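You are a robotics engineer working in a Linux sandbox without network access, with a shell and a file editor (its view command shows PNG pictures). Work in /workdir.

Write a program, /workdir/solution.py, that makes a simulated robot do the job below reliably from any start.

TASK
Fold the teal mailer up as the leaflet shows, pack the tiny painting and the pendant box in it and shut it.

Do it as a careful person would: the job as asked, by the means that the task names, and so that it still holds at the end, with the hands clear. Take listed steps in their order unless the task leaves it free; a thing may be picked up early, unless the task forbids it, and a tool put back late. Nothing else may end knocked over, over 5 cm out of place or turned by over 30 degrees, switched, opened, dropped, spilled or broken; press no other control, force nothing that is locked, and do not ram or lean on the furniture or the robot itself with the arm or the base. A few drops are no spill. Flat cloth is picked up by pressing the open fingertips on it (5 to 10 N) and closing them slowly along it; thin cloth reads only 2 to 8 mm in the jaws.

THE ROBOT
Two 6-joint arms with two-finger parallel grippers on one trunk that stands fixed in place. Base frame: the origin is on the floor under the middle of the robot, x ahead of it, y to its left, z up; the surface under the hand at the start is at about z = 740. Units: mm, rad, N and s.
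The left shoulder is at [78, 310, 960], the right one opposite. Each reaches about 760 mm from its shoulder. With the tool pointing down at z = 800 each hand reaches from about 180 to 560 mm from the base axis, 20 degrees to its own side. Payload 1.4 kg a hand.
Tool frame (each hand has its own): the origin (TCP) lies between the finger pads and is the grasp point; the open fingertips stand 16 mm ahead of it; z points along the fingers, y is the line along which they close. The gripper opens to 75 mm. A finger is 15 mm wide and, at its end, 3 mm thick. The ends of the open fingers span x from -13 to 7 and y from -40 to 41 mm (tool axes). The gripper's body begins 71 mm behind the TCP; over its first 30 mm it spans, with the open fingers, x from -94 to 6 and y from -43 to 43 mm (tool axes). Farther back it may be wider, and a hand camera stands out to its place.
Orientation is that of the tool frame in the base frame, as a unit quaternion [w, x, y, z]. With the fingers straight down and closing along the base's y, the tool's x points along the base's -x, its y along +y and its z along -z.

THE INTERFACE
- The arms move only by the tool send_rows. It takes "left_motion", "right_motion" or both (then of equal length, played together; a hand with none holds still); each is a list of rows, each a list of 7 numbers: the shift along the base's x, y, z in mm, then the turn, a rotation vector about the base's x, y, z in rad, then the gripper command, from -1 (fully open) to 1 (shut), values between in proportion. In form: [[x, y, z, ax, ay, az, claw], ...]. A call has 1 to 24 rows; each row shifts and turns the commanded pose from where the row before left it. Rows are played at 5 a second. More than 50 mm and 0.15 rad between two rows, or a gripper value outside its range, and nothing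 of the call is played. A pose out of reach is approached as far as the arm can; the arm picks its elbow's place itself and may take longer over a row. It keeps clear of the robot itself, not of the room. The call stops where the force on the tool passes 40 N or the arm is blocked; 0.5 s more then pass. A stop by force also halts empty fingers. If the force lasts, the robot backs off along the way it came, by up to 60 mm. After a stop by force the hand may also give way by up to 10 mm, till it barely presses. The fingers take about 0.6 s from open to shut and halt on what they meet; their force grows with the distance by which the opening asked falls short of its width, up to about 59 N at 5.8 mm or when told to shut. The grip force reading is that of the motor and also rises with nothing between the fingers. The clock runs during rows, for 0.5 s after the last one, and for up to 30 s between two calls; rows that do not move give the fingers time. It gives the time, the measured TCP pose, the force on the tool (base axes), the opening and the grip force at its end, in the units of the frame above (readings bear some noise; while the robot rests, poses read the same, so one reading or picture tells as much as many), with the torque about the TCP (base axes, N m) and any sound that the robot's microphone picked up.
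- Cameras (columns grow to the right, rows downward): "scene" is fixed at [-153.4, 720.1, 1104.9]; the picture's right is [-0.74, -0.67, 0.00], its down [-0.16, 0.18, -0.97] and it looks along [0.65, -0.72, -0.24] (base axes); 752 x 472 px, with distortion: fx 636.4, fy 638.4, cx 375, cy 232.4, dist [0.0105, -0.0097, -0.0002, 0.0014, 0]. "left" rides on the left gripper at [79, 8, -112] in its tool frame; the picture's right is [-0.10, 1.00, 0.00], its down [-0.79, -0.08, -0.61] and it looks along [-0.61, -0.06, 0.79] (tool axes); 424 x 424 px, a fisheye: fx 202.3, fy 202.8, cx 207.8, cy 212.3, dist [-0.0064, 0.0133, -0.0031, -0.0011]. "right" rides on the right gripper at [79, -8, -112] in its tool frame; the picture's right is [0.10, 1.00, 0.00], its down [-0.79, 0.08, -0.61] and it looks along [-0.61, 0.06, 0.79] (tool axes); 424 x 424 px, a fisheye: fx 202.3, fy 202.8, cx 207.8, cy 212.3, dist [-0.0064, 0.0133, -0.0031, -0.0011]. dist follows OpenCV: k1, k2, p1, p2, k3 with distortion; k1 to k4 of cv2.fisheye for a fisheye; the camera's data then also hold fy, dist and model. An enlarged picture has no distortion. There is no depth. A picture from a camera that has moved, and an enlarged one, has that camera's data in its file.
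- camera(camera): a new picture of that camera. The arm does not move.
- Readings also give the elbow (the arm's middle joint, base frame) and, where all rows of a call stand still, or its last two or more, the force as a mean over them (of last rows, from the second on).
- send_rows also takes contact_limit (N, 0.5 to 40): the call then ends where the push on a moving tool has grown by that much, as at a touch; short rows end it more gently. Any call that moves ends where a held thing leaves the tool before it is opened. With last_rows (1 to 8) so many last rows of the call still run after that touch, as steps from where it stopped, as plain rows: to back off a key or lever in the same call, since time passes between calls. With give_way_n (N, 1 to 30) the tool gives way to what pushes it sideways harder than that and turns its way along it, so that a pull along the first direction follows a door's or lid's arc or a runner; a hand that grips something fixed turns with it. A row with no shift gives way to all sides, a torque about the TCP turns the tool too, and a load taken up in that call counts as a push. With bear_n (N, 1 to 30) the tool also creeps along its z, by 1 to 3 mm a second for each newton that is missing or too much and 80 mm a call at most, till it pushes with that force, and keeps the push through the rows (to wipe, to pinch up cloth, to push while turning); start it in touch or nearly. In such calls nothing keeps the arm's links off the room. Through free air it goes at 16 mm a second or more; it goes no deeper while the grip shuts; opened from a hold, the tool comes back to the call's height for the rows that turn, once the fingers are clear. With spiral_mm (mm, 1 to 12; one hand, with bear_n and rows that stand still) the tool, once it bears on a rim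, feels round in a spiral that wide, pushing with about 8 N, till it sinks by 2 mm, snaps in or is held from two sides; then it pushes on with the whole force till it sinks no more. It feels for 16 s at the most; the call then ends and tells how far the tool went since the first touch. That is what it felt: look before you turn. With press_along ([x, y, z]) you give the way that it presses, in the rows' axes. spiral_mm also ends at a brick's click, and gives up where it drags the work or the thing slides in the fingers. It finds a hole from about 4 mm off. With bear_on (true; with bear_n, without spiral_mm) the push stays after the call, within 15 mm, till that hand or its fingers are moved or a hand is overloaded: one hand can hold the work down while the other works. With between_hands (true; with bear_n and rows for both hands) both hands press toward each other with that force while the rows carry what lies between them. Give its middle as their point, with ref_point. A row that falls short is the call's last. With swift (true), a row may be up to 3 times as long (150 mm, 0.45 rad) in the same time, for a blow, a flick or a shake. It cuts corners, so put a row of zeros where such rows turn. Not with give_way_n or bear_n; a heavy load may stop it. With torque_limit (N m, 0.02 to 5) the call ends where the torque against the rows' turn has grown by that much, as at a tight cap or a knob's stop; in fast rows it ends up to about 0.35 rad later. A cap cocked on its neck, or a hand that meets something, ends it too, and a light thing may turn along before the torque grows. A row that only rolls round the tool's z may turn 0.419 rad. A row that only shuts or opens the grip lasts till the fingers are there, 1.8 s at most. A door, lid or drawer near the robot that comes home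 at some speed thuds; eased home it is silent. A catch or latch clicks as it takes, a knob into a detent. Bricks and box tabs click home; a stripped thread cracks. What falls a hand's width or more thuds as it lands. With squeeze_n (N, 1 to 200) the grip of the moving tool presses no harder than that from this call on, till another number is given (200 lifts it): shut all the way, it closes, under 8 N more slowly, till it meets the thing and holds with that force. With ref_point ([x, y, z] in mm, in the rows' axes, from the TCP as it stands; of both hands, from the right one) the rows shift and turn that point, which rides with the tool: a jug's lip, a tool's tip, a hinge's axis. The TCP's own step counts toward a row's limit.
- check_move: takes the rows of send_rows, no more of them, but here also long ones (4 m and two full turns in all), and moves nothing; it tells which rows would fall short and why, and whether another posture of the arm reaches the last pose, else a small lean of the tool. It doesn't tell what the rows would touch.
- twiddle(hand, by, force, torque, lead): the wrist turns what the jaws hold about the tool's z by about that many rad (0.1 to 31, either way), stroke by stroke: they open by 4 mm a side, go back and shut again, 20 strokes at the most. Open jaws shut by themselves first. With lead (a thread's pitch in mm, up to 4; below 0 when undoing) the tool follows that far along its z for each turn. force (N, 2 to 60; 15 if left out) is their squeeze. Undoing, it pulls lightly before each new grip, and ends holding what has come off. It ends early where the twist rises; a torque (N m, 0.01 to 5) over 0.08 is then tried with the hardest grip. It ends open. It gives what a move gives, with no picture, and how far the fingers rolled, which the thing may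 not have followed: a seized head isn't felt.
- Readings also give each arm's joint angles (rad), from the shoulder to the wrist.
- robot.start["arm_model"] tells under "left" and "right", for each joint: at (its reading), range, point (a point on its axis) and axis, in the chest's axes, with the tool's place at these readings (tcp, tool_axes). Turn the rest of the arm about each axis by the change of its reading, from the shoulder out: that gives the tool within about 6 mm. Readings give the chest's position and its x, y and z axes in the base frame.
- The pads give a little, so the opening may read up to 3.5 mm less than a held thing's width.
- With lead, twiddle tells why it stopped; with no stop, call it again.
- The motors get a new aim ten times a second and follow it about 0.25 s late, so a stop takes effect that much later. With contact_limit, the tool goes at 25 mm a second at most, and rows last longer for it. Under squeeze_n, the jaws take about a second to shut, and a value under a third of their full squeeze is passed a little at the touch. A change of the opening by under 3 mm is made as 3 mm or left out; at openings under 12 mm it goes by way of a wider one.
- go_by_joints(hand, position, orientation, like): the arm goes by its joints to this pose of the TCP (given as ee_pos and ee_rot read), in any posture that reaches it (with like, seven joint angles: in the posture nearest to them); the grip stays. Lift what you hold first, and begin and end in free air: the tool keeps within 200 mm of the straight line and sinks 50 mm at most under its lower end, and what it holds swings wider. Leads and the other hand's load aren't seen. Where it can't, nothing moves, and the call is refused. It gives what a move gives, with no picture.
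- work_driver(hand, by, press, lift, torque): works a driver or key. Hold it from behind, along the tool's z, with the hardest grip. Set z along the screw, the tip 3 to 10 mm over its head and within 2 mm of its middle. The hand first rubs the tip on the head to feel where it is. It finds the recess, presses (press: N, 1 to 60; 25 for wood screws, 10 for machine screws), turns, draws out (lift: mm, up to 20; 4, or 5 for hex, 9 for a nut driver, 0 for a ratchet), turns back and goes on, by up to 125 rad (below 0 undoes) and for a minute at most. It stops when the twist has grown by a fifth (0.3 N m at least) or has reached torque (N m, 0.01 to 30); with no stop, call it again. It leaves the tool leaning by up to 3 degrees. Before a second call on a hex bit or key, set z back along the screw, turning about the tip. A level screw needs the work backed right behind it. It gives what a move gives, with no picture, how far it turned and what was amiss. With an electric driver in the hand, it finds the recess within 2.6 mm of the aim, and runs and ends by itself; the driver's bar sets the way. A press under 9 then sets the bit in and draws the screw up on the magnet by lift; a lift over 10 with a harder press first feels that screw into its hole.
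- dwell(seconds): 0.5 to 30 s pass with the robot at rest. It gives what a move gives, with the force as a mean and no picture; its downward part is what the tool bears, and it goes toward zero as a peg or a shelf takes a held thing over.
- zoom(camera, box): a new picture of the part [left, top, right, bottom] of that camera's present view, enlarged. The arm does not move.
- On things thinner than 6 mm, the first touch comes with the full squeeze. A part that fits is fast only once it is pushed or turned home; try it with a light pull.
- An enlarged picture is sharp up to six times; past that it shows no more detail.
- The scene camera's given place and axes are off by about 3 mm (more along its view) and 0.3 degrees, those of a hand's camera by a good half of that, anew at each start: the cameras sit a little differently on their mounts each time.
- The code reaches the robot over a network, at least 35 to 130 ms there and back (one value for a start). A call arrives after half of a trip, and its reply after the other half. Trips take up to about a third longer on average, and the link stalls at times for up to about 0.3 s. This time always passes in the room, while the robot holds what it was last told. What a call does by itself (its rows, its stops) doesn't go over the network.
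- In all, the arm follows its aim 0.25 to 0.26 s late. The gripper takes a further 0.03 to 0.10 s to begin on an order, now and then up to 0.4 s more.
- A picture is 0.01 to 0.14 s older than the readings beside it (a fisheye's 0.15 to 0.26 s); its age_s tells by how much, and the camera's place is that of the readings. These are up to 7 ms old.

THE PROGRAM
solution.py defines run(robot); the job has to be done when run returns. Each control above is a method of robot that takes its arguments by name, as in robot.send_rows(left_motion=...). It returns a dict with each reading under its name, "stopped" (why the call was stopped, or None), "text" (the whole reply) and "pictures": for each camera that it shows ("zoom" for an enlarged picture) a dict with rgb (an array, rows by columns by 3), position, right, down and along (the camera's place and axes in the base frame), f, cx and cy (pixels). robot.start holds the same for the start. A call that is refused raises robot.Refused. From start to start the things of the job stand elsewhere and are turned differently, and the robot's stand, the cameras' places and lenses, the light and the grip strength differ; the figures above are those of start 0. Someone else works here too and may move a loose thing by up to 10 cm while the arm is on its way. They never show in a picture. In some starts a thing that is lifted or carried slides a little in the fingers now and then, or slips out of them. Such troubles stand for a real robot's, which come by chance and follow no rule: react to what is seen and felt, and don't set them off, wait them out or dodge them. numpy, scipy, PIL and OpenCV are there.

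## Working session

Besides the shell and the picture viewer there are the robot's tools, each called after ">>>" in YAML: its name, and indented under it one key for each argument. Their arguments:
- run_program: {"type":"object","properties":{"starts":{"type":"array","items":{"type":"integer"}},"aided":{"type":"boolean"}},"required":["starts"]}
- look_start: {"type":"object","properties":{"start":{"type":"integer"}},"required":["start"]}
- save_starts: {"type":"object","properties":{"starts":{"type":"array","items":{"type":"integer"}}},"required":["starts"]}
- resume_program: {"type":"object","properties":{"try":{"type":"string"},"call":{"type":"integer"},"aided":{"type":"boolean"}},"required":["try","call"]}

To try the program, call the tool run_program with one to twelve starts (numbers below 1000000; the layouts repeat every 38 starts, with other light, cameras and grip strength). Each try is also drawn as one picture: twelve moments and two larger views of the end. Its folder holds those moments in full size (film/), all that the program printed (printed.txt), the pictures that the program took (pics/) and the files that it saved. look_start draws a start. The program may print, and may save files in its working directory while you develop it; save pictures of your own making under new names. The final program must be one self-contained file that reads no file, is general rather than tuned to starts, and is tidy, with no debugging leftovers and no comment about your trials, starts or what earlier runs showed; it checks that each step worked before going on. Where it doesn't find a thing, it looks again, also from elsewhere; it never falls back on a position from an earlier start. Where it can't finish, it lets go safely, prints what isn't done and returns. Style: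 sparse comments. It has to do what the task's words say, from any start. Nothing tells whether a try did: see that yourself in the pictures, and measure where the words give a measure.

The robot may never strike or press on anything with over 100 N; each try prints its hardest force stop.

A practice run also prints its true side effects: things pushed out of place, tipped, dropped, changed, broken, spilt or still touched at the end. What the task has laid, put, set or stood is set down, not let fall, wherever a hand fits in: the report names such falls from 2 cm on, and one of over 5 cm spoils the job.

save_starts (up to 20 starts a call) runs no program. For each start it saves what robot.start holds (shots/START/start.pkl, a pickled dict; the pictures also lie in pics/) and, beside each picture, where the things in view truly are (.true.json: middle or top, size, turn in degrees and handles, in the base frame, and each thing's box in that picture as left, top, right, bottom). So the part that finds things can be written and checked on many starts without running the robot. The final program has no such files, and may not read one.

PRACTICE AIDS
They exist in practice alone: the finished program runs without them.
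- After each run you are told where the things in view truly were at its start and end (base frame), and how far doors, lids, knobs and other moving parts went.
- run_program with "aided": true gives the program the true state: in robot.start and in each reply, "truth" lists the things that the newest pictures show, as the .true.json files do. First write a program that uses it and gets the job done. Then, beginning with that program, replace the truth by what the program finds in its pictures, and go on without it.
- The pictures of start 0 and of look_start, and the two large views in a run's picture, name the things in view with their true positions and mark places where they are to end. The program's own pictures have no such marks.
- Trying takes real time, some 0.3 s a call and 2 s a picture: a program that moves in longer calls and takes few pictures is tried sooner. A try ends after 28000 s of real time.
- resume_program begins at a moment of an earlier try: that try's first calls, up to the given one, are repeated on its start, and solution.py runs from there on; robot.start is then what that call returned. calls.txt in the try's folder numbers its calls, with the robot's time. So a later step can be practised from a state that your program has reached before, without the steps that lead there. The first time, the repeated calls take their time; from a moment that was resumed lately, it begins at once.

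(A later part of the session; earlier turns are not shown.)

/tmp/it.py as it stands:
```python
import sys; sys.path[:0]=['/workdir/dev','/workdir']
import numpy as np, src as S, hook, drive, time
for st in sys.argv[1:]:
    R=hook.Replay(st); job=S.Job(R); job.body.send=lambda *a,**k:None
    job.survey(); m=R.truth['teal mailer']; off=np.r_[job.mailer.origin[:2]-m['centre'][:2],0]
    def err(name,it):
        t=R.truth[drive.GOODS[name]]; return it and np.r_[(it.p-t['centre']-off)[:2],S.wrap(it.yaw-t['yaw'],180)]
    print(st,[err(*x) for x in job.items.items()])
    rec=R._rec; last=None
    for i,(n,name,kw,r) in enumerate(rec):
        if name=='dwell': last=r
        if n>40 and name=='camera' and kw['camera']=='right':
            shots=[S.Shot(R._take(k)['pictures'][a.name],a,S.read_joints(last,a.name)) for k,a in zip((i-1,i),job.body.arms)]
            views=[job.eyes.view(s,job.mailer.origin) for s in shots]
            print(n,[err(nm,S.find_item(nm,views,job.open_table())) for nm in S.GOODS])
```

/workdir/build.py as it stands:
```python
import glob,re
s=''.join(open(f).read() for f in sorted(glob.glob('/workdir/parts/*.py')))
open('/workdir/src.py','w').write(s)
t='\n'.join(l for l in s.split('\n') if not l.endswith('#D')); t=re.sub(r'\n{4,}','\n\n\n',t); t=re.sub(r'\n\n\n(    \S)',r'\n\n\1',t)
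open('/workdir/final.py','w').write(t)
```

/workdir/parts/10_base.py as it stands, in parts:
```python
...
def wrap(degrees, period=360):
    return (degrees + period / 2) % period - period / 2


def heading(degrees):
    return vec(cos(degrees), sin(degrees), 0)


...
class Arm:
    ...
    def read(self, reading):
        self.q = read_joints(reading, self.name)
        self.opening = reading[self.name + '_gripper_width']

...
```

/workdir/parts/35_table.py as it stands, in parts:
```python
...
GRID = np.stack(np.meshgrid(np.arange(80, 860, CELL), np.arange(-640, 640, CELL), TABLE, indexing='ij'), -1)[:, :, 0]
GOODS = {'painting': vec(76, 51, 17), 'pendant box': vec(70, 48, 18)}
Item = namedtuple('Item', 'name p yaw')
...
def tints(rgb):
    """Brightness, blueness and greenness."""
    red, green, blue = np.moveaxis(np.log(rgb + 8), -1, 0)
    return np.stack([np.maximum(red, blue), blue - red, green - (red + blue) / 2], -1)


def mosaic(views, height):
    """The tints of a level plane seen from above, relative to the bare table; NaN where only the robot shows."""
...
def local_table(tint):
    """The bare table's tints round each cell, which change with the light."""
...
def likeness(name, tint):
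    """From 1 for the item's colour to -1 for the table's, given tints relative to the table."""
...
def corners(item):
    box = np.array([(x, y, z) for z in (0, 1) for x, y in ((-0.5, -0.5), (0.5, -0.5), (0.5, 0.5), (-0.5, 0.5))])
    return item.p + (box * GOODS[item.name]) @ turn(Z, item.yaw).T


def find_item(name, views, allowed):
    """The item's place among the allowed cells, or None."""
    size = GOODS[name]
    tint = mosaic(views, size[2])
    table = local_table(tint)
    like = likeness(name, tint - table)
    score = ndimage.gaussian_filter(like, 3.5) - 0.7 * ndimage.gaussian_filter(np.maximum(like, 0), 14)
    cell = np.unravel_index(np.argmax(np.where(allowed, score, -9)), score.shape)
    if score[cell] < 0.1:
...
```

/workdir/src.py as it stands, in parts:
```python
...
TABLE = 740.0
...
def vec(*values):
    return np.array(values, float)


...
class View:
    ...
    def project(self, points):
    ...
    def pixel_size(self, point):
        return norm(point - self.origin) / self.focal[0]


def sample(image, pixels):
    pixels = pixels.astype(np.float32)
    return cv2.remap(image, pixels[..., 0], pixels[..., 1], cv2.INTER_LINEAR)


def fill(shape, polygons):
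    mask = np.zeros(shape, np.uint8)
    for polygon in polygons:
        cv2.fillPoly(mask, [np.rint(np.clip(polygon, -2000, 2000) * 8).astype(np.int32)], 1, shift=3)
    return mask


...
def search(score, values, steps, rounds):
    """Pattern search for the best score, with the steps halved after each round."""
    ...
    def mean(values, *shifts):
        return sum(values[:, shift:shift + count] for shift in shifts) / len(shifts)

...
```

View /tmp/m.png

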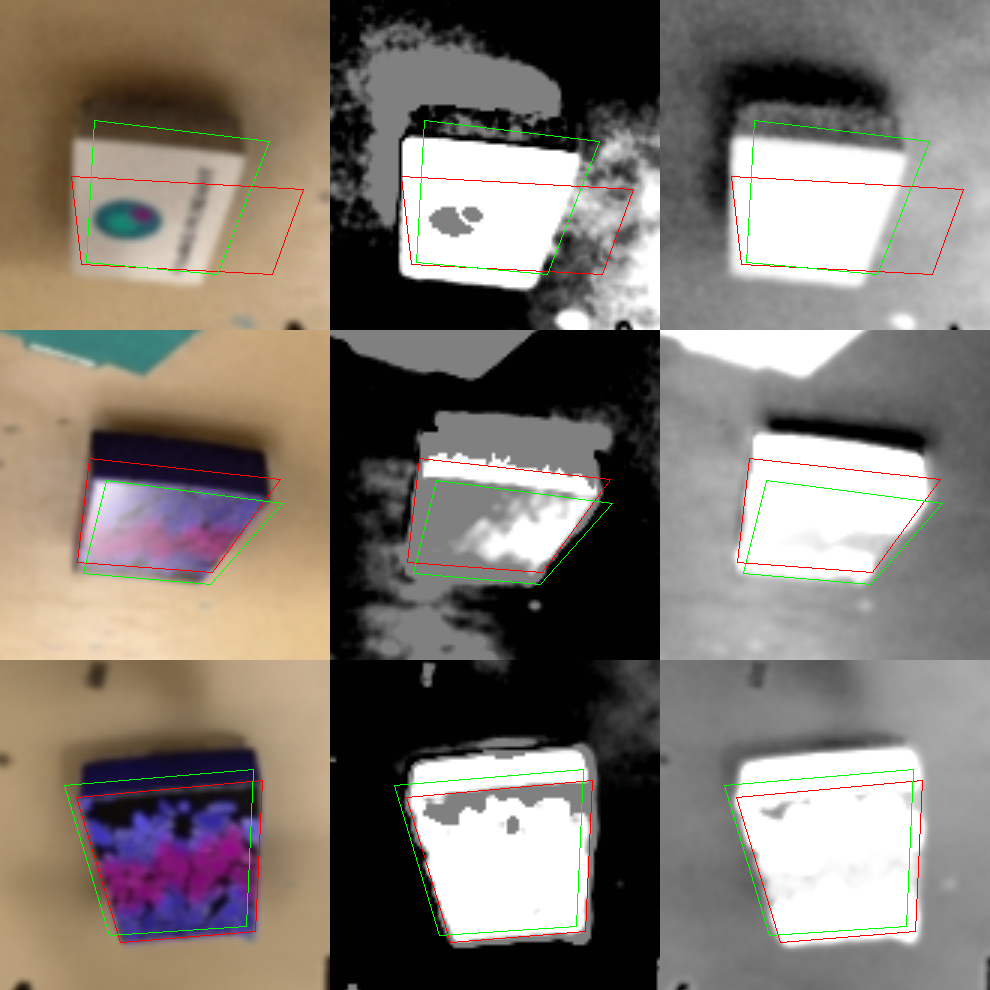

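```bash
cd /workdir && python3 - <<'E'
s=open('parts/35_table.py').read()
a=s.index('def find_item')
s=s[:a]+'''def item_evidence(view, name, p):
    """From 1 where the picture is as blue as the item at p to -1 where it is as the table round it, or None."""
    ring = np.array([[radius * heading(a) for a in range(0, 360, 6) for radius in (60, 70, 80)]])
    around, tint = view.project(p + ring), tints(view.rgb)
    bare = sample(view.table, around) > 0.9
    if bare.mean() < 0.3:
        return None
    bright, blue, green = np.moveaxis(tint - np.median(sample(tint, around)[bare], 0), -1, 0)
    known = (bright > (-1.5 if name == 'painting' else -1.0)) & (green < 0.25)
    top = view.project(p + GOODS[name][2] * Z + 0.3 * ring)
    own = np.median(sample(blue * known, top))
    if own < 0.12:
        return None
    return cv2.resize(np.clip((blue - min(0.6 * own, 0.4)) / 0.06, -1, 1) * known, None, fx=2, fy=2)


def find_item(name, views, allowed):
    """The item's place among the allowed cells, or None."""
    tint = mosaic(views, GOODS[name][2])
    like = likeness(name, tint - local_table(tint))
    score = ndimage.gaussian_filter(like, 3.5) - 0.7 * ndimage.gaussian_filter(np.maximum(like, 0), 14)
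    cell = np.unravel_index(np.argmax(np.where(allowed, score, -9)), score.shape)
    p = GRID[cell]
    patches = [(view, item_evidence(view, name, p)) for view in sorted(views, key=lambda view: view.pixel_size(p))[:8]]
    patches = [(view, evidence) for view, evidence in patches if evidence is not None][:4]
    if score[cell] < 0.1 or not patches:
        return None

    def agree(values):
        points = corners(Item(name, vec(*values[:2], TABLE), values[2]))
        total = 0
        for view, evidence in patches:
            pixels = (2 * view.project(points) + 0.5).astype(np.float32)
            hull = cv2.convexHull(pixels)[:, 0]
            low, high = np.maximum(hull.min(0).astype(int) - 1, 0), np.maximum(hull.max(0).astype(int) + 2, 1)
            patch = evidence[low[1]:high[1], low[0]:high[0]]
            if patch.size:
                # A shaded side may take on the table's tint.
                top, whole = fill(patch.shape, [pixels[4:] - low]), fill(patch.shape, [hull - low])
                total += np.sum(np.where(top, patch, np.maximum(patch, 0.2 * patch)) * whole)
        return total

    fits = [search(agree, vec(*p[:2], yaw), vec(6, 6, 12), 5) for yaw in range(0, 180, 45)]
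    x, y, yaw = max(fits, key=lambda fit: fit[0])[1]
    return Item(name, vec(x, y, TABLE), wrap(yaw, 180))
'''
open('parts/35_table.py','w').write(s)
E
python3 build.py; python3 /tmp/it.py runs/066_start42 runs/066_start43 runs/066_start44 | sed 's/array//g'; cat /tmp/mos3.py | head -40
```

```text
runs/066_start42 [([-2.7,  1.7,  1.5]), ([ 2.8, -3.9, -0.2])]
44 [([-0.6, -0.4,  0. ]), ([ 2.9, -4. , -1. ])]
48 [([-0.9,  1.8,  1.5]), ([ 4.1, -4.4,  0.5])]
59 [([1.6, 3.7, 1.5]), ([ 3.7, -4. ,  0.5])]
63 [([1.1, 4.3, 0.8]), ([5.2, 0.3, 0.5])]
67 [([0.3, 3.7, 0. ]), ([ 5.3, -3.8, -0.2])]
71 [([0.3, 4. , 0. ]), ([5.9, 0.8, 0.5])]
75 [([1.1, 3.6, 0. ]), ([ 5.6, -3.5,  1.2])]
79 [([0.7, 3.7, 0.8]), ([ 4.8, -0. ,  0.5])]
83 [([-0.4,  3.3,  0.8]), ([ 5.6, -4.2,  0.5])]
runs/066_start43 [([-2.7,  0.4,  0.2]), ([ 4.6, -0.6,  2.5])]
44 [([ 0.3, -0.4,  1. ]), ([ 6.6, -0.9,  1. ])]
55 [([2.3, 4.4, 1.5]), ([ 5.8, -0.4, -2. ])]
runs/066_start44 [([-1.5,  0. , -1. ]), ([-1.4, -1.8, -0.8])]
44 [([-0. ,  0.7,  0.5]), ([-1.1, -1.2,  0. ])]
51 [([ 1.1, -0.7,  0.5]), ([-1.1, -1.6,  0. ])]
55 [([ 0.2, -1.6,  0.5]), ([-0.8, -1.6, -0.8])]
59 [([ 0.6, -1.2, -0.2]), ([-2. , -1.7, -0.8])]
63 [([-1.9,  2.9,  2. ]), ([-1.6, -1.3,  0. ])]
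67 [([ 0.5, -0.8,  1.2]), ([-2.4, -1. , -0.8])]
74 [([ 0.5, -1.1,  1.2]), ([-1.6, -0.6,  0. ])]
78 [([ 0.5, -1.1,  0.5]), ([-1.6, -0.2,  0. ])]
85 [([-4.9, -4.1, -1. ]), ([-1.6, -1. , -0.8])]
89 [([-1.1,  2.2,  0.5]), ([-2.4, -1.3,  0. ])]
93 [([-0. , -1.6,  1.2]), ([-1.6, -1. ,  0. ])]
100 [([ 0.5, -1.5,  0.5]), ([-2., -1.,  0.])]
import sys; sys.path[:0]=['/workdir/dev','/workdir']
from src import *; import pickle, time
np.set_printoptions(precision=1,suppress=True,linewidth=250)
D=pickle.load(open('/tmp/mos.pkl','rb'))
print([ (k,v) for k,v in D['38']['truth'].items() if 'mailer' not in k])
for k,d in D.items():
    b=Mailer(d['b']); V=[View(p,o,A) for p,o,A,arm in d['views'] if arm]; tint=mosaic(V,0); tab=Table(V,b)
    P=np.percentile(np.nan_to_num(tint[...,0],nan=-1.2)[:,np.abs(GRID[0,:,1])<480],60,1)
    print(k,' '.join('%d'%round(-10*p) for p in P[:70:2]),'| leaflet',GRID[tab.room==0][:,0].min())
```

>>> run_program:
  starts: [43,38,42,44]
  aided: true

```text
start 43: the program ran to its end; ended at 124 s after 107 calls; force stops 0; side effects: none; picture: runs/067_start43/film.png
truly, at the start (base frame, mm): teal mailer middle [424.0, -20.0, 741.0], turned -95.0 degrees; tiny painting middle [520.0, 313.0, 748.0], turned -130.0 degrees; teal mailer inside top [428.0, -20.0, 743.0], turned -95.0 degrees; pendant box middle [666.0, -204.0, 749.0], turned -121.0 degrees; teal mailer right inner wall middle [408.0, -202.0, 741.0], turned to 0.0 degrees (shut 90.0, open 0.0); teal mailer right wall top middle [411.0, -170.0, 741.0], turned to 0.0 degrees (shut 90.0, open 0.0); teal mailer left inner wall middle [440.0, 163.0, 741.0], turned to 0.0 degrees (shut 90.0, open 0.0); teal mailer right outer wall middle [414.0, -137.0, 741.0],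 turned to -0.0 degrees (shut 90.0, open 0.0); teal mailer right front ear middle [333.0, -121.0, 741.0], turned to -0.0 degrees (shut 90.0, open 0.0)
truly, at the end (base frame, mm): teal mailer middle [371.0, 20.0, 742.0], turned -139.0 degrees; tiny painting middle [522.0, 399.0, 748.0], turned 180.0 degrees; teal mailer inside top [374.0, 17.0, 743.0], turned -139.0 degrees; pendant box middle [512.0, -398.0, 749.0], turned 176.0 degrees; teal mailer right outer wall middle [282.0, -57.0, 742.0], turned to -0.0 degrees (shut 90.0, open 0.0); teal mailer right back ear middle [342.0, -113.0, 742.0], turned to 0.0 degrees (shut 90.0, open 0.0); teal mailer right wall top middle [257.0, -78.0, 741.0], turned to -0.0 degrees (shut 90.0, open 0.0); teal mailer left inner wall middle [510.0, 140.0, 742.0], turned to 0.0 degrees (shut 90.0, open 0.0); teal mailer left back ear middle [507.0, 29.0, 742.0], turned to 0.0 degrees (shut 90.0, open 0.0); teal mailer left wall top middle [486.0, 119.0, 742.0], turned to 0.0 degrees (shut 90.0, open 0.0); teal mailer right inner wall middle [232.0, -99.0, 741.0], turned to 0.0 degrees (shut 90.0, open 0.0); teal mailer left outer wall middle [461.0, 97.0, 742.0], turned to -0.0 degrees (shut 90.0, open 0.0); teal mailer left lid wing middle [554.0, -41.0, 742.0], turned to 0.0 degrees (shut 90.0, open 0.0); teal mailer right front ear middle [235.0, 12.0, 742.0], turned to 0.0 degrees (shut 90.0, open 0.0); teal mailer right lid wing middle [405.0, -170.0, 742.0], turned to 0.0 degrees (shut 90.0, open 0.0); teal mailer back wall middle [426.0, -43.0, 742.0], turned to -0.0 degrees (shut 90.0, open 0.0)
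truly, parts that move: teal mailer right inner wall turns from 90 (shut) to 0 (open) degrees: 0 at the start, 0 to 0 on the way, 0 at the end; teal mailer right wall top turns from 90 (shut) to 0 (open) degrees: 0 at the start, 0 to 0 on the way, -0 at the end; teal mailer left inner wall turns from 90 (shut) to 0 (open) degrees: 0 at the start, 0 to 0 on the way, 0 at the end; teal mailer right outer wall turns from 90 (shut) to 0 (open) degrees: -0 at the start, -0 to -0 on the way, -0 at the end; teal mailer right front ear turns from 90 (shut) to 0 (open) degrees: -0 at the start, -0 to -0 on the way, 0 at the end; teal mailer left wall top turns from 90 (shut) to 0 (open) degrees: 0 at the start, 0 to 0 on the way, 0 at the end; teal mailer left front ear turns from 90 (shut) to 0 (open) degrees: -0 at the start, -0 to -0 on the way, 0 at the end; teal mailer right back ear turns from 90 (shut) to 0 (open) degrees: 0 at the start, 0 to 0.6 on the way, 0 at the end

start 38: the program ran to its end; ended at 505 s after 336 calls; force stops 0; side effects: post box right front ear is still touched; picture: runs/067_start38/film.png
truly, at the start (base frame, mm): teal mailer middle [428.0, -40.0, 741.0], turned -107.0 degrees; tiny painting middle [702.0, 85.0, 748.0], turned -174.0 degrees; teal mailer inside top [432.0, -41.0, 743.0], turned -107.0 degrees; pendant box middle [518.0, -297.0, 749.0], turned 158.0 degrees; teal mailer left front ear middle [382.0, 88.0, 741.0], turned to -0.0 degrees (shut 90.0, open 0.0); teal mailer front wall middle [349.0, -15.0, 741.0], turned to 0.0 degrees (shut 90.0, open 0.0); teal mailer left outer wall middle [463.0, 73.0, 741.0], turned to -0.0 degrees (shut 90.0, open 0.0); teal mailer left wall top middle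 [473.0, 104.0, 741.0], turned to 0.0 degrees (shut 90.0, open 0.0); teal mailer left inner wall middle [483.0, 135.0, 741.0], turned to 0.0 degrees (shut 90.0, open 0.0); teal mailer right front ear middle [317.0, -119.0, 741.0], turned to -0.0 degrees (shut 90.0, open 0.0); teal mailer left back ear middle [539.0, 39.0, 741.0], turned to 0.0 degrees (shut 90.0, open 0.0); teal mailer back wall middle [508.0, -65.0, 741.0], turned to -0.0 degrees (shut 90.0, open 0.0); teal mailer right outer wall middle [393.0, -153.0, 741.0], turned to -0.0 degrees (shut 90.0, open 0.0); teal mailer right wall top middle [383.0, -184.0, 741.0], turned to 0.0 degrees (shut 90.0, open 0.0); teal mailer left lid wing middle [616.0, 5.0, 741.0], turned to 0.0 degrees (shut 90.0, open 0.0); teal mailer right back ear middle [474.0, -168.0, 741.0], turned to 0.0 degrees (shut 90.0, open 0.0)
truly, at the end (base frame, mm): teal mailer middle [397.0, 4.0, 742.0], turned -94.0 degrees; tiny painting middle [510.0, 399.0, 748.0], turned 180.0 degrees; teal mailer inside top [401.0, 4.0, 743.0], turned -94.0 degrees; pendant box middle [515.0, -402.0, 749.0], turned 180.0 degrees; teal mailer right front ear middle [356.0, -78.0, 772.0], turned to 89.9 degrees (shut 90.0, open 0.0); teal mailer right outer wall middle [388.0, -113.0, 742.0], turned to 0.1 degrees (shut 90.0, open 0.0); teal mailer right wall top middle [385.0, -146.0, 743.0], turned to 28.0 degrees (shut 90.0, open 0.0); teal mailer right back ear middle [449.0, -109.0, 769.0], turned to 1.4 degrees (shut 90.0, open 0.0); teal mailer front wall middle [339.0, 9.0, 771.0], turned to 82.8 degrees (shut 90.0, open 0.0); teal mailer right inner wall middle [383.0, -174.0, 758.0], turned to -0.8 degrees (shut 90.0, open 0.0); teal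 mailer back wall middle [459.0, 0.0, 770.0], turned to 74.3 degrees (shut 90.0, open 0.0); teal mailer right lid wing middle [460.0, -99.0, 851.0], turned to 0.0 degrees (shut 90.0, open 0.0); teal mailer left front ear middle [370.0, 94.0, 773.0], turned to 83.7 degrees (shut 90.0, open 0.0); teal mailer left lid wing middle [475.0, 97.0, 851.0], turned to 0.0 degrees (shut 90.0, open 0.0); teal mailer lid middle [468.0, -1.0, 851.0], turned to 14.5 degrees (shut 90.0, open 0.0); teal mailer tuck flap middle [470.0, -1.0, 929.0], turned to -1.2 degrees (shut 90.0, open 0.0)
truly, parts that move: teal mailer left front ear turns from 90 (shut) to 0 (open) degrees: -0 at the start, -7.8 to 142.4 on the way, 83.7 at the end; teal mailer front wall turns from 90 (shut) to 0 (open) degrees: 0 at the start, 0 to 138.6 on the way, 82.8 at the end; teal mailer left outer wall turns from 90 (shut) to 0 (open) degrees: -0 at the start, -0 to 0.9 on the way, 0.2 at the end; teal mailer left wall top turns from 90 (shut) to 0 (open) degrees: 0 at the start, 0 to 0 on the way, 0 at the end; teal mailer left inner wall turns from 90 (shut) to 0 (open) degrees: 0 at the start, 0 to 0 on the way, -0 at the end; teal mailer right front ear turns from 90 (shut) to 0 (open) degrees: -0 at the start, -7.8 to 138.3 on the way, 89.9 at the end; teal mailer left back ear turns from 90 (shut) to 0 (open) degrees: 0 at the start, -4.3 to 130.5 on the way, 76.8 at the end; teal mailer back wall turns from 90 (shut) to 0 (open) degrees: -0 at the start, -0 to 136.9 on the way, 74.3 at the end

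start 42: the program ran to its end; ended at 524 s after 351 calls; force stops 0; side effects: post box right inner is still touched; post box left inner is still touched; picture: runs/067_start42/film.png
truly, at the start (base frame, mm): teal mailer middle [418.0, -22.0, 741.0], turned 141.0 degrees; tiny painting middle [344.0, 207.0, 748.0], turned 21.0 degrees; teal mailer inside top [415.0, -25.0, 743.0], turned 141.0 degrees; pendant box middle [411.0, -436.0, 749.0], turned -134.0 degrees; teal mailer right wall top middle [301.0, 74.0, 741.0], turned to 0.0 degrees (shut 90.0, open 0.0); teal mailer right outer wall middle [327.0, 53.0, 741.0], turned to -0.0 degrees (shut 90.0, open 0.0); teal mailer right inner wall middle [276.0, 94.0, 741.0], turned to 0.0 degrees (shut 90.0, open 0.0); teal mailer right front ear middle [386.0, 110.0, 741.0], turned to -0.0 degrees (shut 90.0, open 0.0); teal mailer right back ear middle [282.0, -17.0, 741.0], turned to 0.0 degrees (shut 90.0, open 0.0); teal mailer front wall middle [471.0, 42.0, 741.0], turned to 0.0 degrees (shut 90.0, open 0.0); teal mailer lid middle [313.0, -150.0, 741.0], turned to -0.0 degrees (shut 90.0, open 0.0); teal mailer back wall middle [365.0, -87.0, 741.0], turned to -0.0 degrees (shut 90.0, open 0.0); teal mailer tuck flap middle [264.0, -210.0, 741.0], turned to -0.0 degrees (shut 90.0, open 0.0); teal mailer right lid wing middle [237.0, -88.0, 741.0], turned to 0.0 degrees (shut 90.0, open 0.0); teal mailer left lid wing middle [389.0, -213.0, 741.0], turned to 0.0 degrees (shut 90.0, open 0.0); teal mailer left back ear middle [450.0, -154.0, 741.0], turned to 0.0 degrees (shut 90.0, open 0.0)
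truly, at the end (base frame, mm): teal mailer middle [274.0, -75.0, 742.0], turned -22.0 degrees; tiny painting middle [514.0, 395.0, 748.0], turned 0.0 degrees; pendant box middle [488.0, -421.0, 749.0], turned 179.0 degrees; teal mailer right inner wall middle [408.0, -129.0, 775.0], turned to 54.0 degrees (shut 90.0, open 0.0); teal mailer right wall top middle [413.0, -131.0, 744.0], turned to 49.7 degrees (shut 90.0, open 0.0); teal mailer right outer wall middle [383.0, -119.0, 741.0], turned to -0.0 degrees (shut 90.0, open 0.0); teal mailer right front ear middle [344.0, -141.0, 773.0], turned to 79.1 degrees (shut 90.0, open 0.0); teal mailer right back ear middle [375.0, -76.0, 773.0], turned to 67.9 degrees (shut 90.0, open 0.0); teal mailer right lid wing middle [384.0, -66.0, 851.0], turned to 0.0 degrees (shut 90.0, open 0.0); teal mailer front wall middle [252.0, -129.0, 770.0], turned to 81.0 degrees (shut 90.0, open 0.0); teal mailer back wall middle [296.0, -21.0, 771.0], turned to 80.9 degrees (shut 90.0, open 0.0); teal mailer lid middle [293.0, -29.0, 851.0], turned to 23.9 degrees (shut 90.0, open 0.0); teal mailer tuck flap middle [285.0, -47.0, 926.0], turned to -0.9 degrees (shut 90.0, open 0.0); teal mailer left front ear middle [175.0, -74.0, 773.0], turned to 72.4 degrees (shut 90.0, open 0.0); teal mailer left back ear middle [203.0, -8.0, 773.0], turned to 76.5 degrees (shut 90.0, open 0.0); teal mailer left lid wing middle [201.0, 8.0, 851.0], turned to -0.6 degrees (shut 90.0, open 0.0)
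truly, parts that move: teal mailer right wall top turns from 90 (shut) to 0 (open) degrees: 0 at the start, -0.1 to 71.9 on the way, 49.7 at the end; teal mailer right outer wall turns from 90 (shut) to 0 (open) degrees: -0 at the start, -0 to 90.6 on the way, -0 at the end; teal mailer right inner wall turns from 90 (shut) to 0 (open) degrees: 0 at the start, -0.1 to 120.1 on the way, 54 at the end; teal mailer right front ear turns from 90 (shut) to 0 (open) degrees: -0 at the start, -11.6 to 139 on the way, 79.1 at the end; teal mailer right back ear turns from 90 (shut) to 0 (open) degrees: 0 at the start, -3.7 to 129.4 on the way, 67.9 at the end; teal mailer front wall turns from 90 (shut) to 0 (open) degrees: 0 at the start, 0 to 140.4 on the way, 81 at the end; teal mailer lid turns from 90 (shut) to 0 (open) degrees: -0 at the start, -0 to 41.8 on the way, 23.9 at the end; teal mailer back wall turns from 90 (shut) to 0 (open) degrees: -0 at the start, -0 to 136.5 on the way, 80.9 at the end

start 44: the program ran to its end; ended at 531 s after 350 calls; force stops 0; side effects: post box left front ear is still touched; picture: runs/067_start44/film.png
truly, at the start (base frame, mm): teal mailer middle [363.0, -11.0, 741.0], turned 51.0 degrees; tiny painting middle [465.0, 251.0, 748.0], turned -107.0 degrees; teal mailer inside top [360.0, -8.0, 743.0], turned 51.0 degrees; pendant box middle [300.0, -279.0, 749.0], turned -21.0 degrees; teal mailer lid middle [236.0, 94.0, 741.0], turned to -0.0 degrees (shut 90.0, open 0.0); teal mailer back wall middle [299.0, 42.0, 741.0], turned to -0.0 degrees (shut 90.0, open 0.0); teal mailer left lid wing middle [173.0, 18.0, 741.0], turned to 0.0 degrees (shut 90.0, open 0.0); teal mailer right lid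 wing middle [298.0, 171.0, 741.0], turned to 0.0 degrees (shut 90.0, open 0.0); teal mailer tuck flap middle [175.0, 144.0, 741.0], turned to -0.0 degrees (shut 90.0, open 0.0); teal mailer left back ear middle [231.0, -43.0, 741.0], turned to 0.0 degrees (shut 90.0, open 0.0); teal mailer right back ear middle [369.0, 125.0, 741.0], turned to 0.0 degrees (shut 90.0, open 0.0); teal mailer left wall top middle [268.0, -127.0, 741.0], turned to 0.0 degrees (shut 90.0, open 0.0); teal mailer left outer wall middle [289.0, -102.0, 741.0], turned to -0.0 degrees (shut 90.0, open 0.0); teal mailer left inner wall middle [247.0, -152.0, 741.0], turned to 0.0 degrees (shut 90.0, open 0.0); teal mailer left front ear middle [358.0, -147.0, 741.0], turned to -0.0 degrees (shut 90.0, open 0.0); teal mailer right outer wall middle [438.0, 80.0, 741.0], turned to -0.0 degrees (shut 90.0, open 0.0)
truly, at the end (base frame, mm): teal mailer middle [399.0, -4.0, 742.0], turned -84.0 degrees; tiny painting middle [511.0, 404.0, 748.0], turned -180.0 degrees; pendant box middle [512.0, -397.0, 749.0], turned -1.0 degrees; teal mailer left front ear middle [357.0, 77.0, 772.0], turned to 90.2 degrees (shut 90.0, open 0.0); teal mailer left outer wall middle [386.0, 113.0, 742.0], turned to 0.0 degrees (shut 90.0, open 0.0); teal mailer left wall top middle [382.0, 146.0, 743.0], turned to 24.8 degrees (shut 90.0, open 0.0); teal mailer left back ear middle [450.0, 111.0, 768.0], turned to -0.1 degrees (shut 90.0, open 0.0); teal mailer front wall middle [342.0, -10.0, 771.0], turned to 84.3 degrees (shut 90.0, open 0.0); teal mailer left inner wall middle [379.0, 175.0, 756.0], turned to -0.9 degrees (shut 90.0, open 0.0); teal mailer tuck flap middle [455.0, 3.0, 927.0], turned to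 -0.6 degrees (shut 90.0, open 0.0); teal mailer left lid wing middle [454.0, 102.0, 850.0], turned to 0.0 degrees (shut 90.0, open 0.0); teal mailer right lid wing middle [476.0, -94.0, 850.0], turned to 0.0 degrees (shut 90.0, open 0.0); teal mailer back wall middle [462.0, 3.0, 770.0], turned to 70.7 degrees (shut 90.0, open 0.0); teal mailer lid middle [465.0, 4.0, 849.0], turned to 26.7 degrees (shut 90.0, open 0.0); teal mailer right front ear middle [376.0, -95.0, 772.0], turned to 81.7 degrees (shut 90.0, open 0.0); teal mailer right back ear middle [474.0, -105.0, 768.0], turned to 0.4 degrees (shut 90.0, open 0.0)
truly, parts that move: teal mailer lid turns from 90 (shut) to 0 (open) degrees: -0 at the start, -0 to 40.8 on the way, 26.7 at the end; teal mailer back wall turns from 90 (shut) to 0 (open) degrees: -0 at the start, -0 to 136.7 on the way, 70.7 at the end; teal mailer left lid wing turns from 90 (shut) to 0 (open) degrees: 0 at the start, 0 to 0 on the way, 0 at the end; teal mailer right lid wing turns from 90 (shut) to 0 (open) degrees: 0 at the start, 0 to 0 on the way, 0 at the end; teal mailer tuck flap turns from 90 (shut) to 0 (open) degrees: -0 at the start, -14 to 6.6 on the way, -0.6 at the end; teal mailer left back ear turns from 90 (shut) to 0 (open) degrees: 0 at the start, -4 to 0.1 on the way, -0.1 at the end; teal mailer right back ear turns from 90 (shut) to 0 (open) degrees: 0 at the start, -4 to 0.4 on the way, 0.4 at the end; teal mailer left wall top turns from 90 (shut) to 0 (open) degrees: 0 at the start, 0 to 24.8 on the way, 24.8 at the end
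```

```bash
cd /workdir; for s in 43 38; do echo "== $s"; grep -v "item " runs/067_start$s/log.txt | cut -c1-220; done
```

```text
== 43
0 == survey t=0
   offset [-0.1 -0.5  0. ] edge 292.0
40 == clear_table t=48
47   peek gripped Way(lean=30, skew=0, roll=0, back=0) 50.6 d[0 0 0] t0  | 
62   peek gripped Way(lean=40, skew=-12, roll=0, back=0) 50.6 d[0 0 0] t0  | 
72 == lay_blank t=92
76   look [424, -21, -95] t0  | err 0.1 -0.6 -0.1 
81   look [424, -21, -95] t0  | err 0.3 -0.1 -0.1 
91   look [387, 35, -134] t0  | err 1.2 -1.2 -0.1 
96   look [387, 35, -134] t0  | err 1.6 -0.1 -0.1 
106   look [371, 19, -139] t0  | err 1.9 -1.0 -0.4 
TROUBLE no way was found to drag the flat mailer ["    D['stage']=names[k]; log(R.n,'==',names[k],'t=%.0f'%R.reading['time']); S.STAGES[k](job)", '  File "/workdir/src.py", line 1282, in lay_blank', '                ~~~~
107   peek trouble d[0 0 0] t0  | 
== 38
0 == survey t=0
   offset [1.  0.6 0. ] edge 296.0
40 == clear_table t=49
47   peek gripped Way(lean=50, skew=0, roll=0, back=0) 50.5 d[0 0 0] t0  | 
63   peek gripped Way(lean=30, skew=0, roll=0, back=0) 46.9 d[0 0 0] t0  | 
73 == lay_blank t=97
77   look [429, -39, -107] t0  | err 0.5 -0.2 -0.2 
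82   look [429, -39, -107] t0  | err 1.3 1.4 -0.1 
92   look [399, 17, -139] t0  | err 0.7 -0.1 0.3 
97   look [399, 17, -139] t0  | err 0.4 0.8 0.4 
107   look [376, 85, -168] t0  | err -0.5 1.0 0.1 
112   look [376, 85, -168] t0  | err -0.9 1.1 0.0 
122   look [402, 63, 179] t0  | err -0.1 0.9 -0.0 
123 == lift_lid_end t=146
128   look [402, 63, 179] t0  | err -0.3 1.3 -0.0 
136   peek flicked d[0 0 0] t0 back=6 lid=34 tuck=6 | R[  1 190 116] e[ 1 -3  1] w75 L[  5 -24   2] e[ 5 -4 -3] w0
142   look [402, 63, 179] t0 back=-0 lid=8 tuck=1 | err -0.3 0.5 -0.1 
143 == fold_back t=169
147   peek in d[0 1 0] t0 back=12 lid=33 | R[  5 127  24] e[ 5  4 -4] w0 L[  5 -24   2] e[ 5 -4 -3] w0
150   peek pressed d[2 3 0] t0 back=135 lid=14 | R[-1 15 37] e[-1  2  3] w0 L[  4 -26   2] e[ 4 -6 -3] w0
158   look [403, 67, 179] t0 back=81 | err -1.0 0.6 0.6 
159 == fold_front t=210
164   peek rocked d[0 -3 0] t12 back=69 tuck=-2 | R[  1 132 169] e[ 1  5 -4] w2 L[ -31 -151   39] e[-2 -5 -1] w0
174   look [401, 70, 179] t8 back=78 | err -1.1 3.3 -0.1 front+22 back-10
180   peek pressed d[0 0 0] t0 fe-=-3 front=136 fe+=-3 | R[11 14  5] e[6 2 0] w0 L[-26 -23  34] e[-1 -2 -1] w0
188   look [396, 66, 179] t0 fe-=-1 front=82 fe+=-1 back=76 | err -2.7 -0.2 0.4 
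189 == turn_round t=272
198   look [404, -1, -90] t0 front=92 | err -1.2 -0.9 0.2 
199 == fold_all_ears t=286
203   peek ear d[-3 -4 0] t0 be-=129 back=78 | R[ 41 -57  23] e[  7  -9 -10] w2 L[62 27 15] e[ 2 -6 -5] w0
209   look [401, -5, -90] t0 be-=77 | err -0.8 0.8 0.4 be-+10
213   peek ear d[2 -1 0] t0 fe-=141 | R[ 38 -53  23] e[  8  -8 -10] w2 L[ 61 -23  22] e[0 7 2] w0
219   look [403, -6, -90] t0 fe-=111 | err -2.0 -0.0 0.0 fe--32
225   look [404, -7, -90] t0 fe-=85 front=83 | err -1.5 -0.1 0.3 fe-+26
234   look [400, -6, -90] t0 front=91 back=76 | err -0.2 0.7 0.4 
238   peek ear d[3 5 2] t0  | R[63 31 17] e[ 2 -3 -3] w0 L[ 38 -52  32] e[ 4 -2 -1] w2
244   look [403, -1, -89] t0  | err -0.1 0.6 0.6 be++135
248   peek ear d[0 0 0] t0 fe+=137 | R[ 62 -23  20] e[1 7 0] w0 L[ 34 -54  32] e[ 4 -2 -1] w2
254   look [403, -1, -89] t0 fe+=82 | err 0.3 0.2 0.6 fe+-8
255 == start_first_side t=403
259   peek lifted d[1 -4 0] t24 front=66 | R[238 -17  12] e[-2 -2 -2] w0 L[ 30 -49  79] e[0 4 1] w2
262   peek side 20 d[0 6 0] t0 front=91 o+=3 t+=18 i+=14 | R[189 -19  24] e[ 4 -4 -7] w0 L[ 38 -56  32] e[ 8 -4 -1] w2
264   peek side 92 d[-1 5 0] t0 o+=0 t+=28 i+=-1 | R[ 90 -17 104] e[ 0 -2  1] w0 L[ 38 -56  32] e[ 8 -4 -1] w2
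266   peek rolled d[-1 5 0] t0  | R[ 76 -20  46] e[  6 -10  -9] w52 L[ 38 -56  32] e[ 8 -4 -1] w2
274   look [402, 5, -89] t0  | err 0.7 2.3 0.2 o++45 i++26
278   look [402, 5, -89] t0  | err 0.9 2.2 0.1 o++82 t++47 i++57
279 == lock_first_side t=432
287   look [406, 5, -90] t0  | err -0.9 0.7 -0.2 
290   peek level d[0 0 0] t0  | R[ 70 -17  50] e[ 1 -7 -4] w52 L[77 -9 56] e[-1 -4  3] w36
294   peek floor d[-1 0 0] t0  | R[72 -5 10] e[-4  5  4] w42 L[ 77 -10  56] e[-1 -4  3] w36
297   peek pinched d[-1 1 -1] t0 fe+=93 | R[80 -5  8] e[-5  5  2] w2 L[77 -8 56] e[-1 -3  3] w36
304   look [404, 6, -92] t0 back=74 | err 0.8 1.3 0.4 fe+-10
315   look [405, 6, -92] t0 front=83 fe+=82 | err 2.2 1.4 0.2 front+6 fe++10 o+-8 t++14 i++82
325   look [399, 5, -95] t0 fe+=77 | err -0.7 1.2 0.3 fe++5 o++13 t++156 i++153
326 == start_second_side t=488
334   look [398, 5, -94] t0 fe+=90 | err -1.4 2.0 -0.4 fe+-13
335 TEXT left hand out of reach, approached as far as the arm can: row 21 (row 21: the arm would meet the other arm; short by 21.0 mm and 0.052 rad)
335 TEXT stopped in row 21 (left hand): the arm was blocked (arm near the other arm); the commanded pose is now the measured one
TROUBLE stopped in row 21 (left hand): the arm was blocked (arm near the other arm) ['  File "/workdir/src.py", line 330, in move', '    ~~~~~~~~~^^^^^^^^^^^^^^^^^^^^^^^^^^^^^^^^^^^^^^^^^^^^^^^^^^^^^^^^^^^', '    stop = 
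336   peek trouble d[0 0 0] t0  | R[ 83 -10  24] e[0 0 0] w2 L[ 66 -27 142] e[0 0 0] w0
```

```bash
cd /workdir && cat > lg.sh <<'E'
#!/bin/bash
# lg.sh RUN [from-stage] [to-stage]
for d in runs/$1*; do echo "#### $d"; grep -v "  item \|peek gripped" $d/log.txt | awk -v a="== ${2:-}" -v b="== ${3:-zzz}" 'index($0,b){exit} index($0,a){p=1} p' | sed 's/  */ /g; s/\[ /[/g' | cut -c1-${W:-150}; done
E
chmod +x lg.sh; ./lg.sh 067_start42 lay_blank; ./lg.sh 067_start44 lay_blank
```

```text
#### runs/067_start42
89 == lay_blank t=120
93 look [423, -19, 141] t0 | err -0.7 -0.2 0.1 
98 look [423, -19, 141] t0 | err 1.1 0.1 0.1 
108 look [437, 52, 140] t0 | err 0.0 1.2 0.7 
113 look [437, 52, 140] t0 | err -0.9 0.6 0.6 
123 look [368, 55, 164] t0 | err -0.2 -0.4 0.7 
128 look [368, 55, 164] t0 | err -1.2 -0.6 0.6 
138 look [395, 67, 179] t0 | err -0.5 -0.0 0.7 
139 == lift_lid_end t=168
144 look [395, 67, 179] t0 | err -0.8 0.5 0.7 
152 peek flicked d[0 0 0] t0 lid=35 back=4 tuck=6 | R[2 191 114] e[2 -1 -2] w75 L[4 -23 2] e[4 -3 -3] w0
158 look [395, 67, 179] t0 lid=9 back=0 tuck=1 | err -0.5 0.3 0.5 
159 == fold_back t=192
163 peek in d[0 1 0] t0 lid=41 back=7 | R[0 129 24] e[0 6 -4] w0 L[4 -24 1] e[4 -4 -4] w0
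166 peek pressed d[4 12 1] t0 lid=13 back=135 | R[-4 3 44] e[-4 -10 10] w0 L[1 -30 2] e[1 -10 -3] w0
174 look [399, 78, -180] t0 lid=24 back=82 | err 0.0 0.9 0.7 
175 == fold_front t=232
180 peek rocked d[-1 22 -1] t19 lid=21 back=69 tuck=-2 | R[2 110 174] e[2 7 -6] w2 L[-29 -141 38] e[-1 -2 -2] w0
190 look [398, 119, 179] t23 back=76 | err -0.8 3.3 0.9 front+82 back-22
196 peek pressed d[0 5 1] t0 fe+=-4 front=137 lid=24 back=73 fe-=-4 | R[7 10 5] e[2 -2 0] w0 L[-24 -25 34] e[1 -5 -1] w0
204 look [395, 121, 180] t0 fe+=-1 front=83 fe-=-1 | err -1.0 -1.5 -0.2 
205 == turn_round t=295
214 look [406, 1, -90] t0 front=91 | err 0.4 -4.7 0.2 
215 == fold_all_ears t=309
219 peek ear d[-2 -2 0] t0 back=78 be-=130 | R[40 -54 26] e[4 -4 -7] w2 L[62 26 15] e[2 -7 -5] w0
225 look [405, -1, -90] t0 be-=77 | err -0.6 0.4 0.6 be-+14
229 peek ear d[0 -1 0] t0 fe-=139 | R[39 -52 26] e[4 -3 -7] w2 L[62 -24 20] e[1 6 0] w0
235 look [405, -2, -90] t0 fe-=83 | err 0.2 0.6 0.1 fe--12
241 look [406, -2, -90] t0 front=84 | err -1.1 0.3 0.3 
250 look [403, -2, -90] t0 front=91 | err 0.1 2.2 0.7 
254 peek ear d[0 4 -1] t0 be+=129 | R[61 29 18] e[1 -4 -2] w0 L[39 -54 31] e[4 -3 -2] w2
260 look [403, 2, -90] t0 be+=76 | err -0.6 -0.6 0.0 be++5
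264 peek ear d[0 0 0] t0 fe+=137 | R[62 -23 20] e[2 7 0] w0 L[35 -54 32] e[4 -3 -1] w2
270 look [403, 2, -90] t0 fe+=82 | err -0.2 -0.4 0.3 fe+-6
271 == start_first_side t=427
275 peek lifted d[0 -3 0] t24 front=66 back=76 | R[239 -17 13] e[-1 -2 -1] w0 L[32 -49 78] e[1 2 0] w2
278 peek side 20 d[-1 7 1] t0 t+=8 o+=13 i+=7 front=91 | R[188 -16 26] e[2 -1 -6] w0 L[40 -56 32] e[9 -5 -1] w2
280 peek side 92 d[-1 7 1] t0 o+=81 fe+=89 be+=86 back=75 | R[92 -18 101] e[3 -3 -3] w0 L[41 -56 31] e[10 -5 -2] w2
282 peek rolled d[-1 7 1] t0 t+=66 o+=88 i+=26 be+=93 | R[63 -11 59] e[-7 -1 4] w52 L[41 -56 31] e[10 -5 -2] w2
290 look [403, 10, -90] t0 t+=39 o+=47 i+=12 fe+=82 be+=76 | err 0.1 2.3 0.6 t+-13 i++14
294 look [403, 10, -90] t0 | err 0.1 1.6 0.8 t+-17 i++17
295 == lock_first_side t=456
303 look [405, 6, -93] t0 o+=45 fe-=80 | err 1.5 1.4 1.1 front-12
306 peek level d[0 0 0] t0 t+=67 o+=90 i+=25 fe+=90 be+=99 | R[67 -8 58] e[-2 2 3] w52 L[81 -8 57] e[-1 -2 4] w36
310 peek floor d[0 1 1] t0 t+=46 i+=98 be+=93 fe-=82 | R[68 -2 15] e[-8 8 8] w42 L[80 -9 57] e[-1 -3 4] w36
313 peek pinched d[-1 0 -1] t0 i+=118 be+=89 | R[78 -4 7] e[-7 6 1] w24 L[80 -9 57] e[-2 -2 4] w36
320 look [389, -12, -101] t26 t+=44 i+=111 front=89 o-=26 | err 14.2 22.4 3.8 t+-51 o+-8 i+-89 fe+-7 be+-13 o--26
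324 TEXT the right forearm leant on something, up to 12 N
325 TEXT the right forearm leant on something, up to 12 N
331 look [386, -29, -104] t20 t+=50 i+=109 front=85 back=78 fe-=72 | err 19.9 30.6 8.5 t+-31 o+-25 i+-60 front+5 back-4 fe-+9
341 look [289, -78, -23] t16 t+=59 i+=120 front=81 back=80 | err -19.7 61.1 -29.5 t++21 o++20 i+-40 front+4
342 == start_second_side t=515
350 look [279, -72, -22] t0 t+=50 o+=-0 i+=54 fe+=79 be+=68 | err -0.4 -0.6 0.5 t++9 o++90 i++66 fe++11 be++22
TROUBLE the left hand cannot reach [' next(iter(keys)).job.body.move(in_room(keys), **options)', ' File "/workdir/src.py", line 330, in move', ' ~~~~~
351 peek trouble d[0 0 0] t0 | R[141 2 40] e[45 14 15] w3 L[-36 245 124] e[-4 4 4] w36
#### runs/067_start44
72 == lay_blank t=99
76 look [367, -14, 51] t0 | err 0.1 0.1 -0.3 
81 look [367, -14, 51] t0 | err 0.5 -0.2 -0.3 
91 look [394, -35, 47] t0 | err 0.5 -1.4 -0.2 
96 look [394, -35, 47] t0 | err 0.5 -1.0 -0.2 
106 look [404, -44, 39] t0 | err 1.1 -0.8 0.0 
111 look [404, -44, 39] t0 | err 0.7 -0.3 0.1 
121 look [442, -51, 40] t0 | err 1.2 0.6 -0.3 
126 look [442, -51, 40] t0 | err 0.4 0.2 -0.3 
136 look [399, -64, -1] t0 | err -0.7 -0.1 0.2 
137 == lift_lid_end t=165
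142 look [399, -64, -1] t0 | err -0.4 -0.2 0.2 
150 peek flicked d[0 0 0] t0 lid=35 back=6 tuck=7 | L[1 190 117] e[1 -3 2] w75 R[2 -24 3] e[2 -4 -2] w0
156 look [399, -64, -1] t0 lid=8 back=-0 tuck=0 | err -0.0 0.8 0.3 
157 == fold_back t=189
161 peek in d[0 0 0] t0 lid=41 back=6 | L[1 128 23] e[1 5 -5] w0 R[2 -24 3] e[2 -4 -2] w0
164 peek pressed d[3 -11 -1] t0 lid=13 back=135 | L[-5 0 44] e[-5 -13 10] w0 R[-2 -29 3] e[-2 -9 -2] w0
172 look [402, -75, -2] t0 lid=24 back=82 | err -0.7 -0.5 0.6 
173 == fold_front t=229
178 peek rocked d[-1 -21 0] t20 lid=21 back=69 tuck=-2 | L[0 112 175] e[0 9 -4] w2 R[-30 -142 39] e[-1 -4 -1] w0
188 look [399, -110, -2] t21 back=77 | err 1.1 -3.6 0.8 back-20 front+77
194 peek pressed d[0 -4 0] t0 lid=29 back=68 fe-=-5 front=138 fe+=-5 | L[9 10 5] e[4 -2 0] w0 R[-23 -25 34] e[2 -4 -1] w0
202 look [395, -110, -2] t0 tuck=-1 fe-=-1 front=84 fe+=-1 | err 0.6 -0.1 0.6 
203 == turn_round t=292
212 look [407, 3, -90] t0 front=91 | err -0.7 1.9 0.1 
213 == fold_all_ears t=306
217 peek ear d[3 5 2] t0 | L[39 -53 25] e[7 -2 -8] w2 R[59 33 21] e[-2 -1 1] w0
223 look [410, 8, -88] t0 | err -0.4 -0.6 -0.4 be++137
227 peek ear d[0 0 0] t0 fe+=138 | L[36 -54 25] e[7 -1 -8] w2 R[62 -23 19] e[1 6 -1] w0
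233 look [410, 8, -88] t0 fe+=83 | err -0.1 -0.9 -0.3 fe+-8
239 look [410, 8, -89] t0 front=84 | err 0.7 0.4 0.8 
248 look [407, 8, -89] t0 lid=27 back=70 front=90 | err -1.1 -1.7 0.0 
252 peek ear d[3 -6 -2] t0 | L[61 31 17] e[1 -2 -3] w0 R[38 -53 32] e[3 -2 -1] w2
258 look [410, 2, -91] t0 | err -0.3 -0.1 0.4 
262 peek ear d[0 0 0] t0 fe-=139 | L[60 -24 20] e[0 6 0] w0 R[33 -54 32] e[3 -1 -1] w2
268 look [410, 2, -91] t0 fe-=83 | err -1.0 0.3 0.6 fe--8
269 == start_first_side t=427
273 peek lifted d[-2 3 2] t24 front=66 | L[238 -16 12] e[-2 -1 -2] w0 R[32 -50 77] e[2 3 -1] w2
276 peek side 20 d[-2 -8 1] t0 t-=14 o-=2 i-=13 front=91 | L[189 -15 25] e[4 0 -7] w0 R[42 -56 32] e[11 -3 -1] w2
278 peek side 92 d[-3 -7 1] t0 t-=25 o-=0 i-=-1 | L[88 -18 101] e[-2 -3 -3] w0 R[42 -56 31] e[11 -4 -2] w2
280 peek rolled d[-3 -7 1] t0 | L[74 -20 46] e[4 -10 -9] w52 R[42 -56 32] e[11 -3 -1] w2
288 look [407, -6, -89] t0 | err 1.0 -1.1 -0.7 o-+45 i-+26
292 look [407, -6, -89] t0 | err 0.5 -1.1 -0.7 t-+26 o-+93 i-+47
293 == lock_first_side t=457
301 look [410, -7, -88] t0 | err -1.0 0.1 0.4 
304 peek level d[0 0 0] t0 | L[68 -15 52] e[-1 -5 -3] w52 R[76 -7 57] e[-1 -3 4] w36
308 peek floor d[0 0 0] t0 | L[70 -5 10] e[-6 5 3] w43 R[77 -7 57] e[0 -3 4] w36
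311 peek pinched d[-1 -1 1] t0 fe-=92 fe+=85 | L[80 -4 8] e[-5 6 2] w2 R[77 -6 56] e[0 -2 3] w36
318 look [408, -8, -86] t0 | err 0.5 -0.5 -0.0 t-+161 o-+21 fe--9
329 look [409, -9, -86] t0 fe-=83 front=84 fe+=82 | err 1.5 -0.1 0.4 t-+132 o-+40 i-+131 fe-+9 front+5
339 look [404, -8, -83] t0 fe-=80 | err -0.3 0.3 -0.0 t-+156 o-+21 i-+144
340 == start_second_side t=514
348 look [403, -7, -84] t0 fe-=90 | err -1.1 -0.8 0.7 fe--10
349 TEXT right hand out of reach, approached as far as the arm can: row 21 (row 21: the arm would meet the other arm; short by 16.0 mm and 0.052 rad)
349 TEXT stopped in row 21 (left hand): the arm was blocked (arm near the other arm); the commanded pose is now the measured one
TROUBLE stopped in row 21 (left hand): the arm was blocked (arm near the other arm) [' File "/workdir/src.py", line 330, in move', ' ~~~~~~~~~^^^^^^^^
350 peek trouble d[0 0 0] t0 | L[83 -9 23] e[0 0 0] w2 R[52 -19 142] e[0 0 0] w0
```

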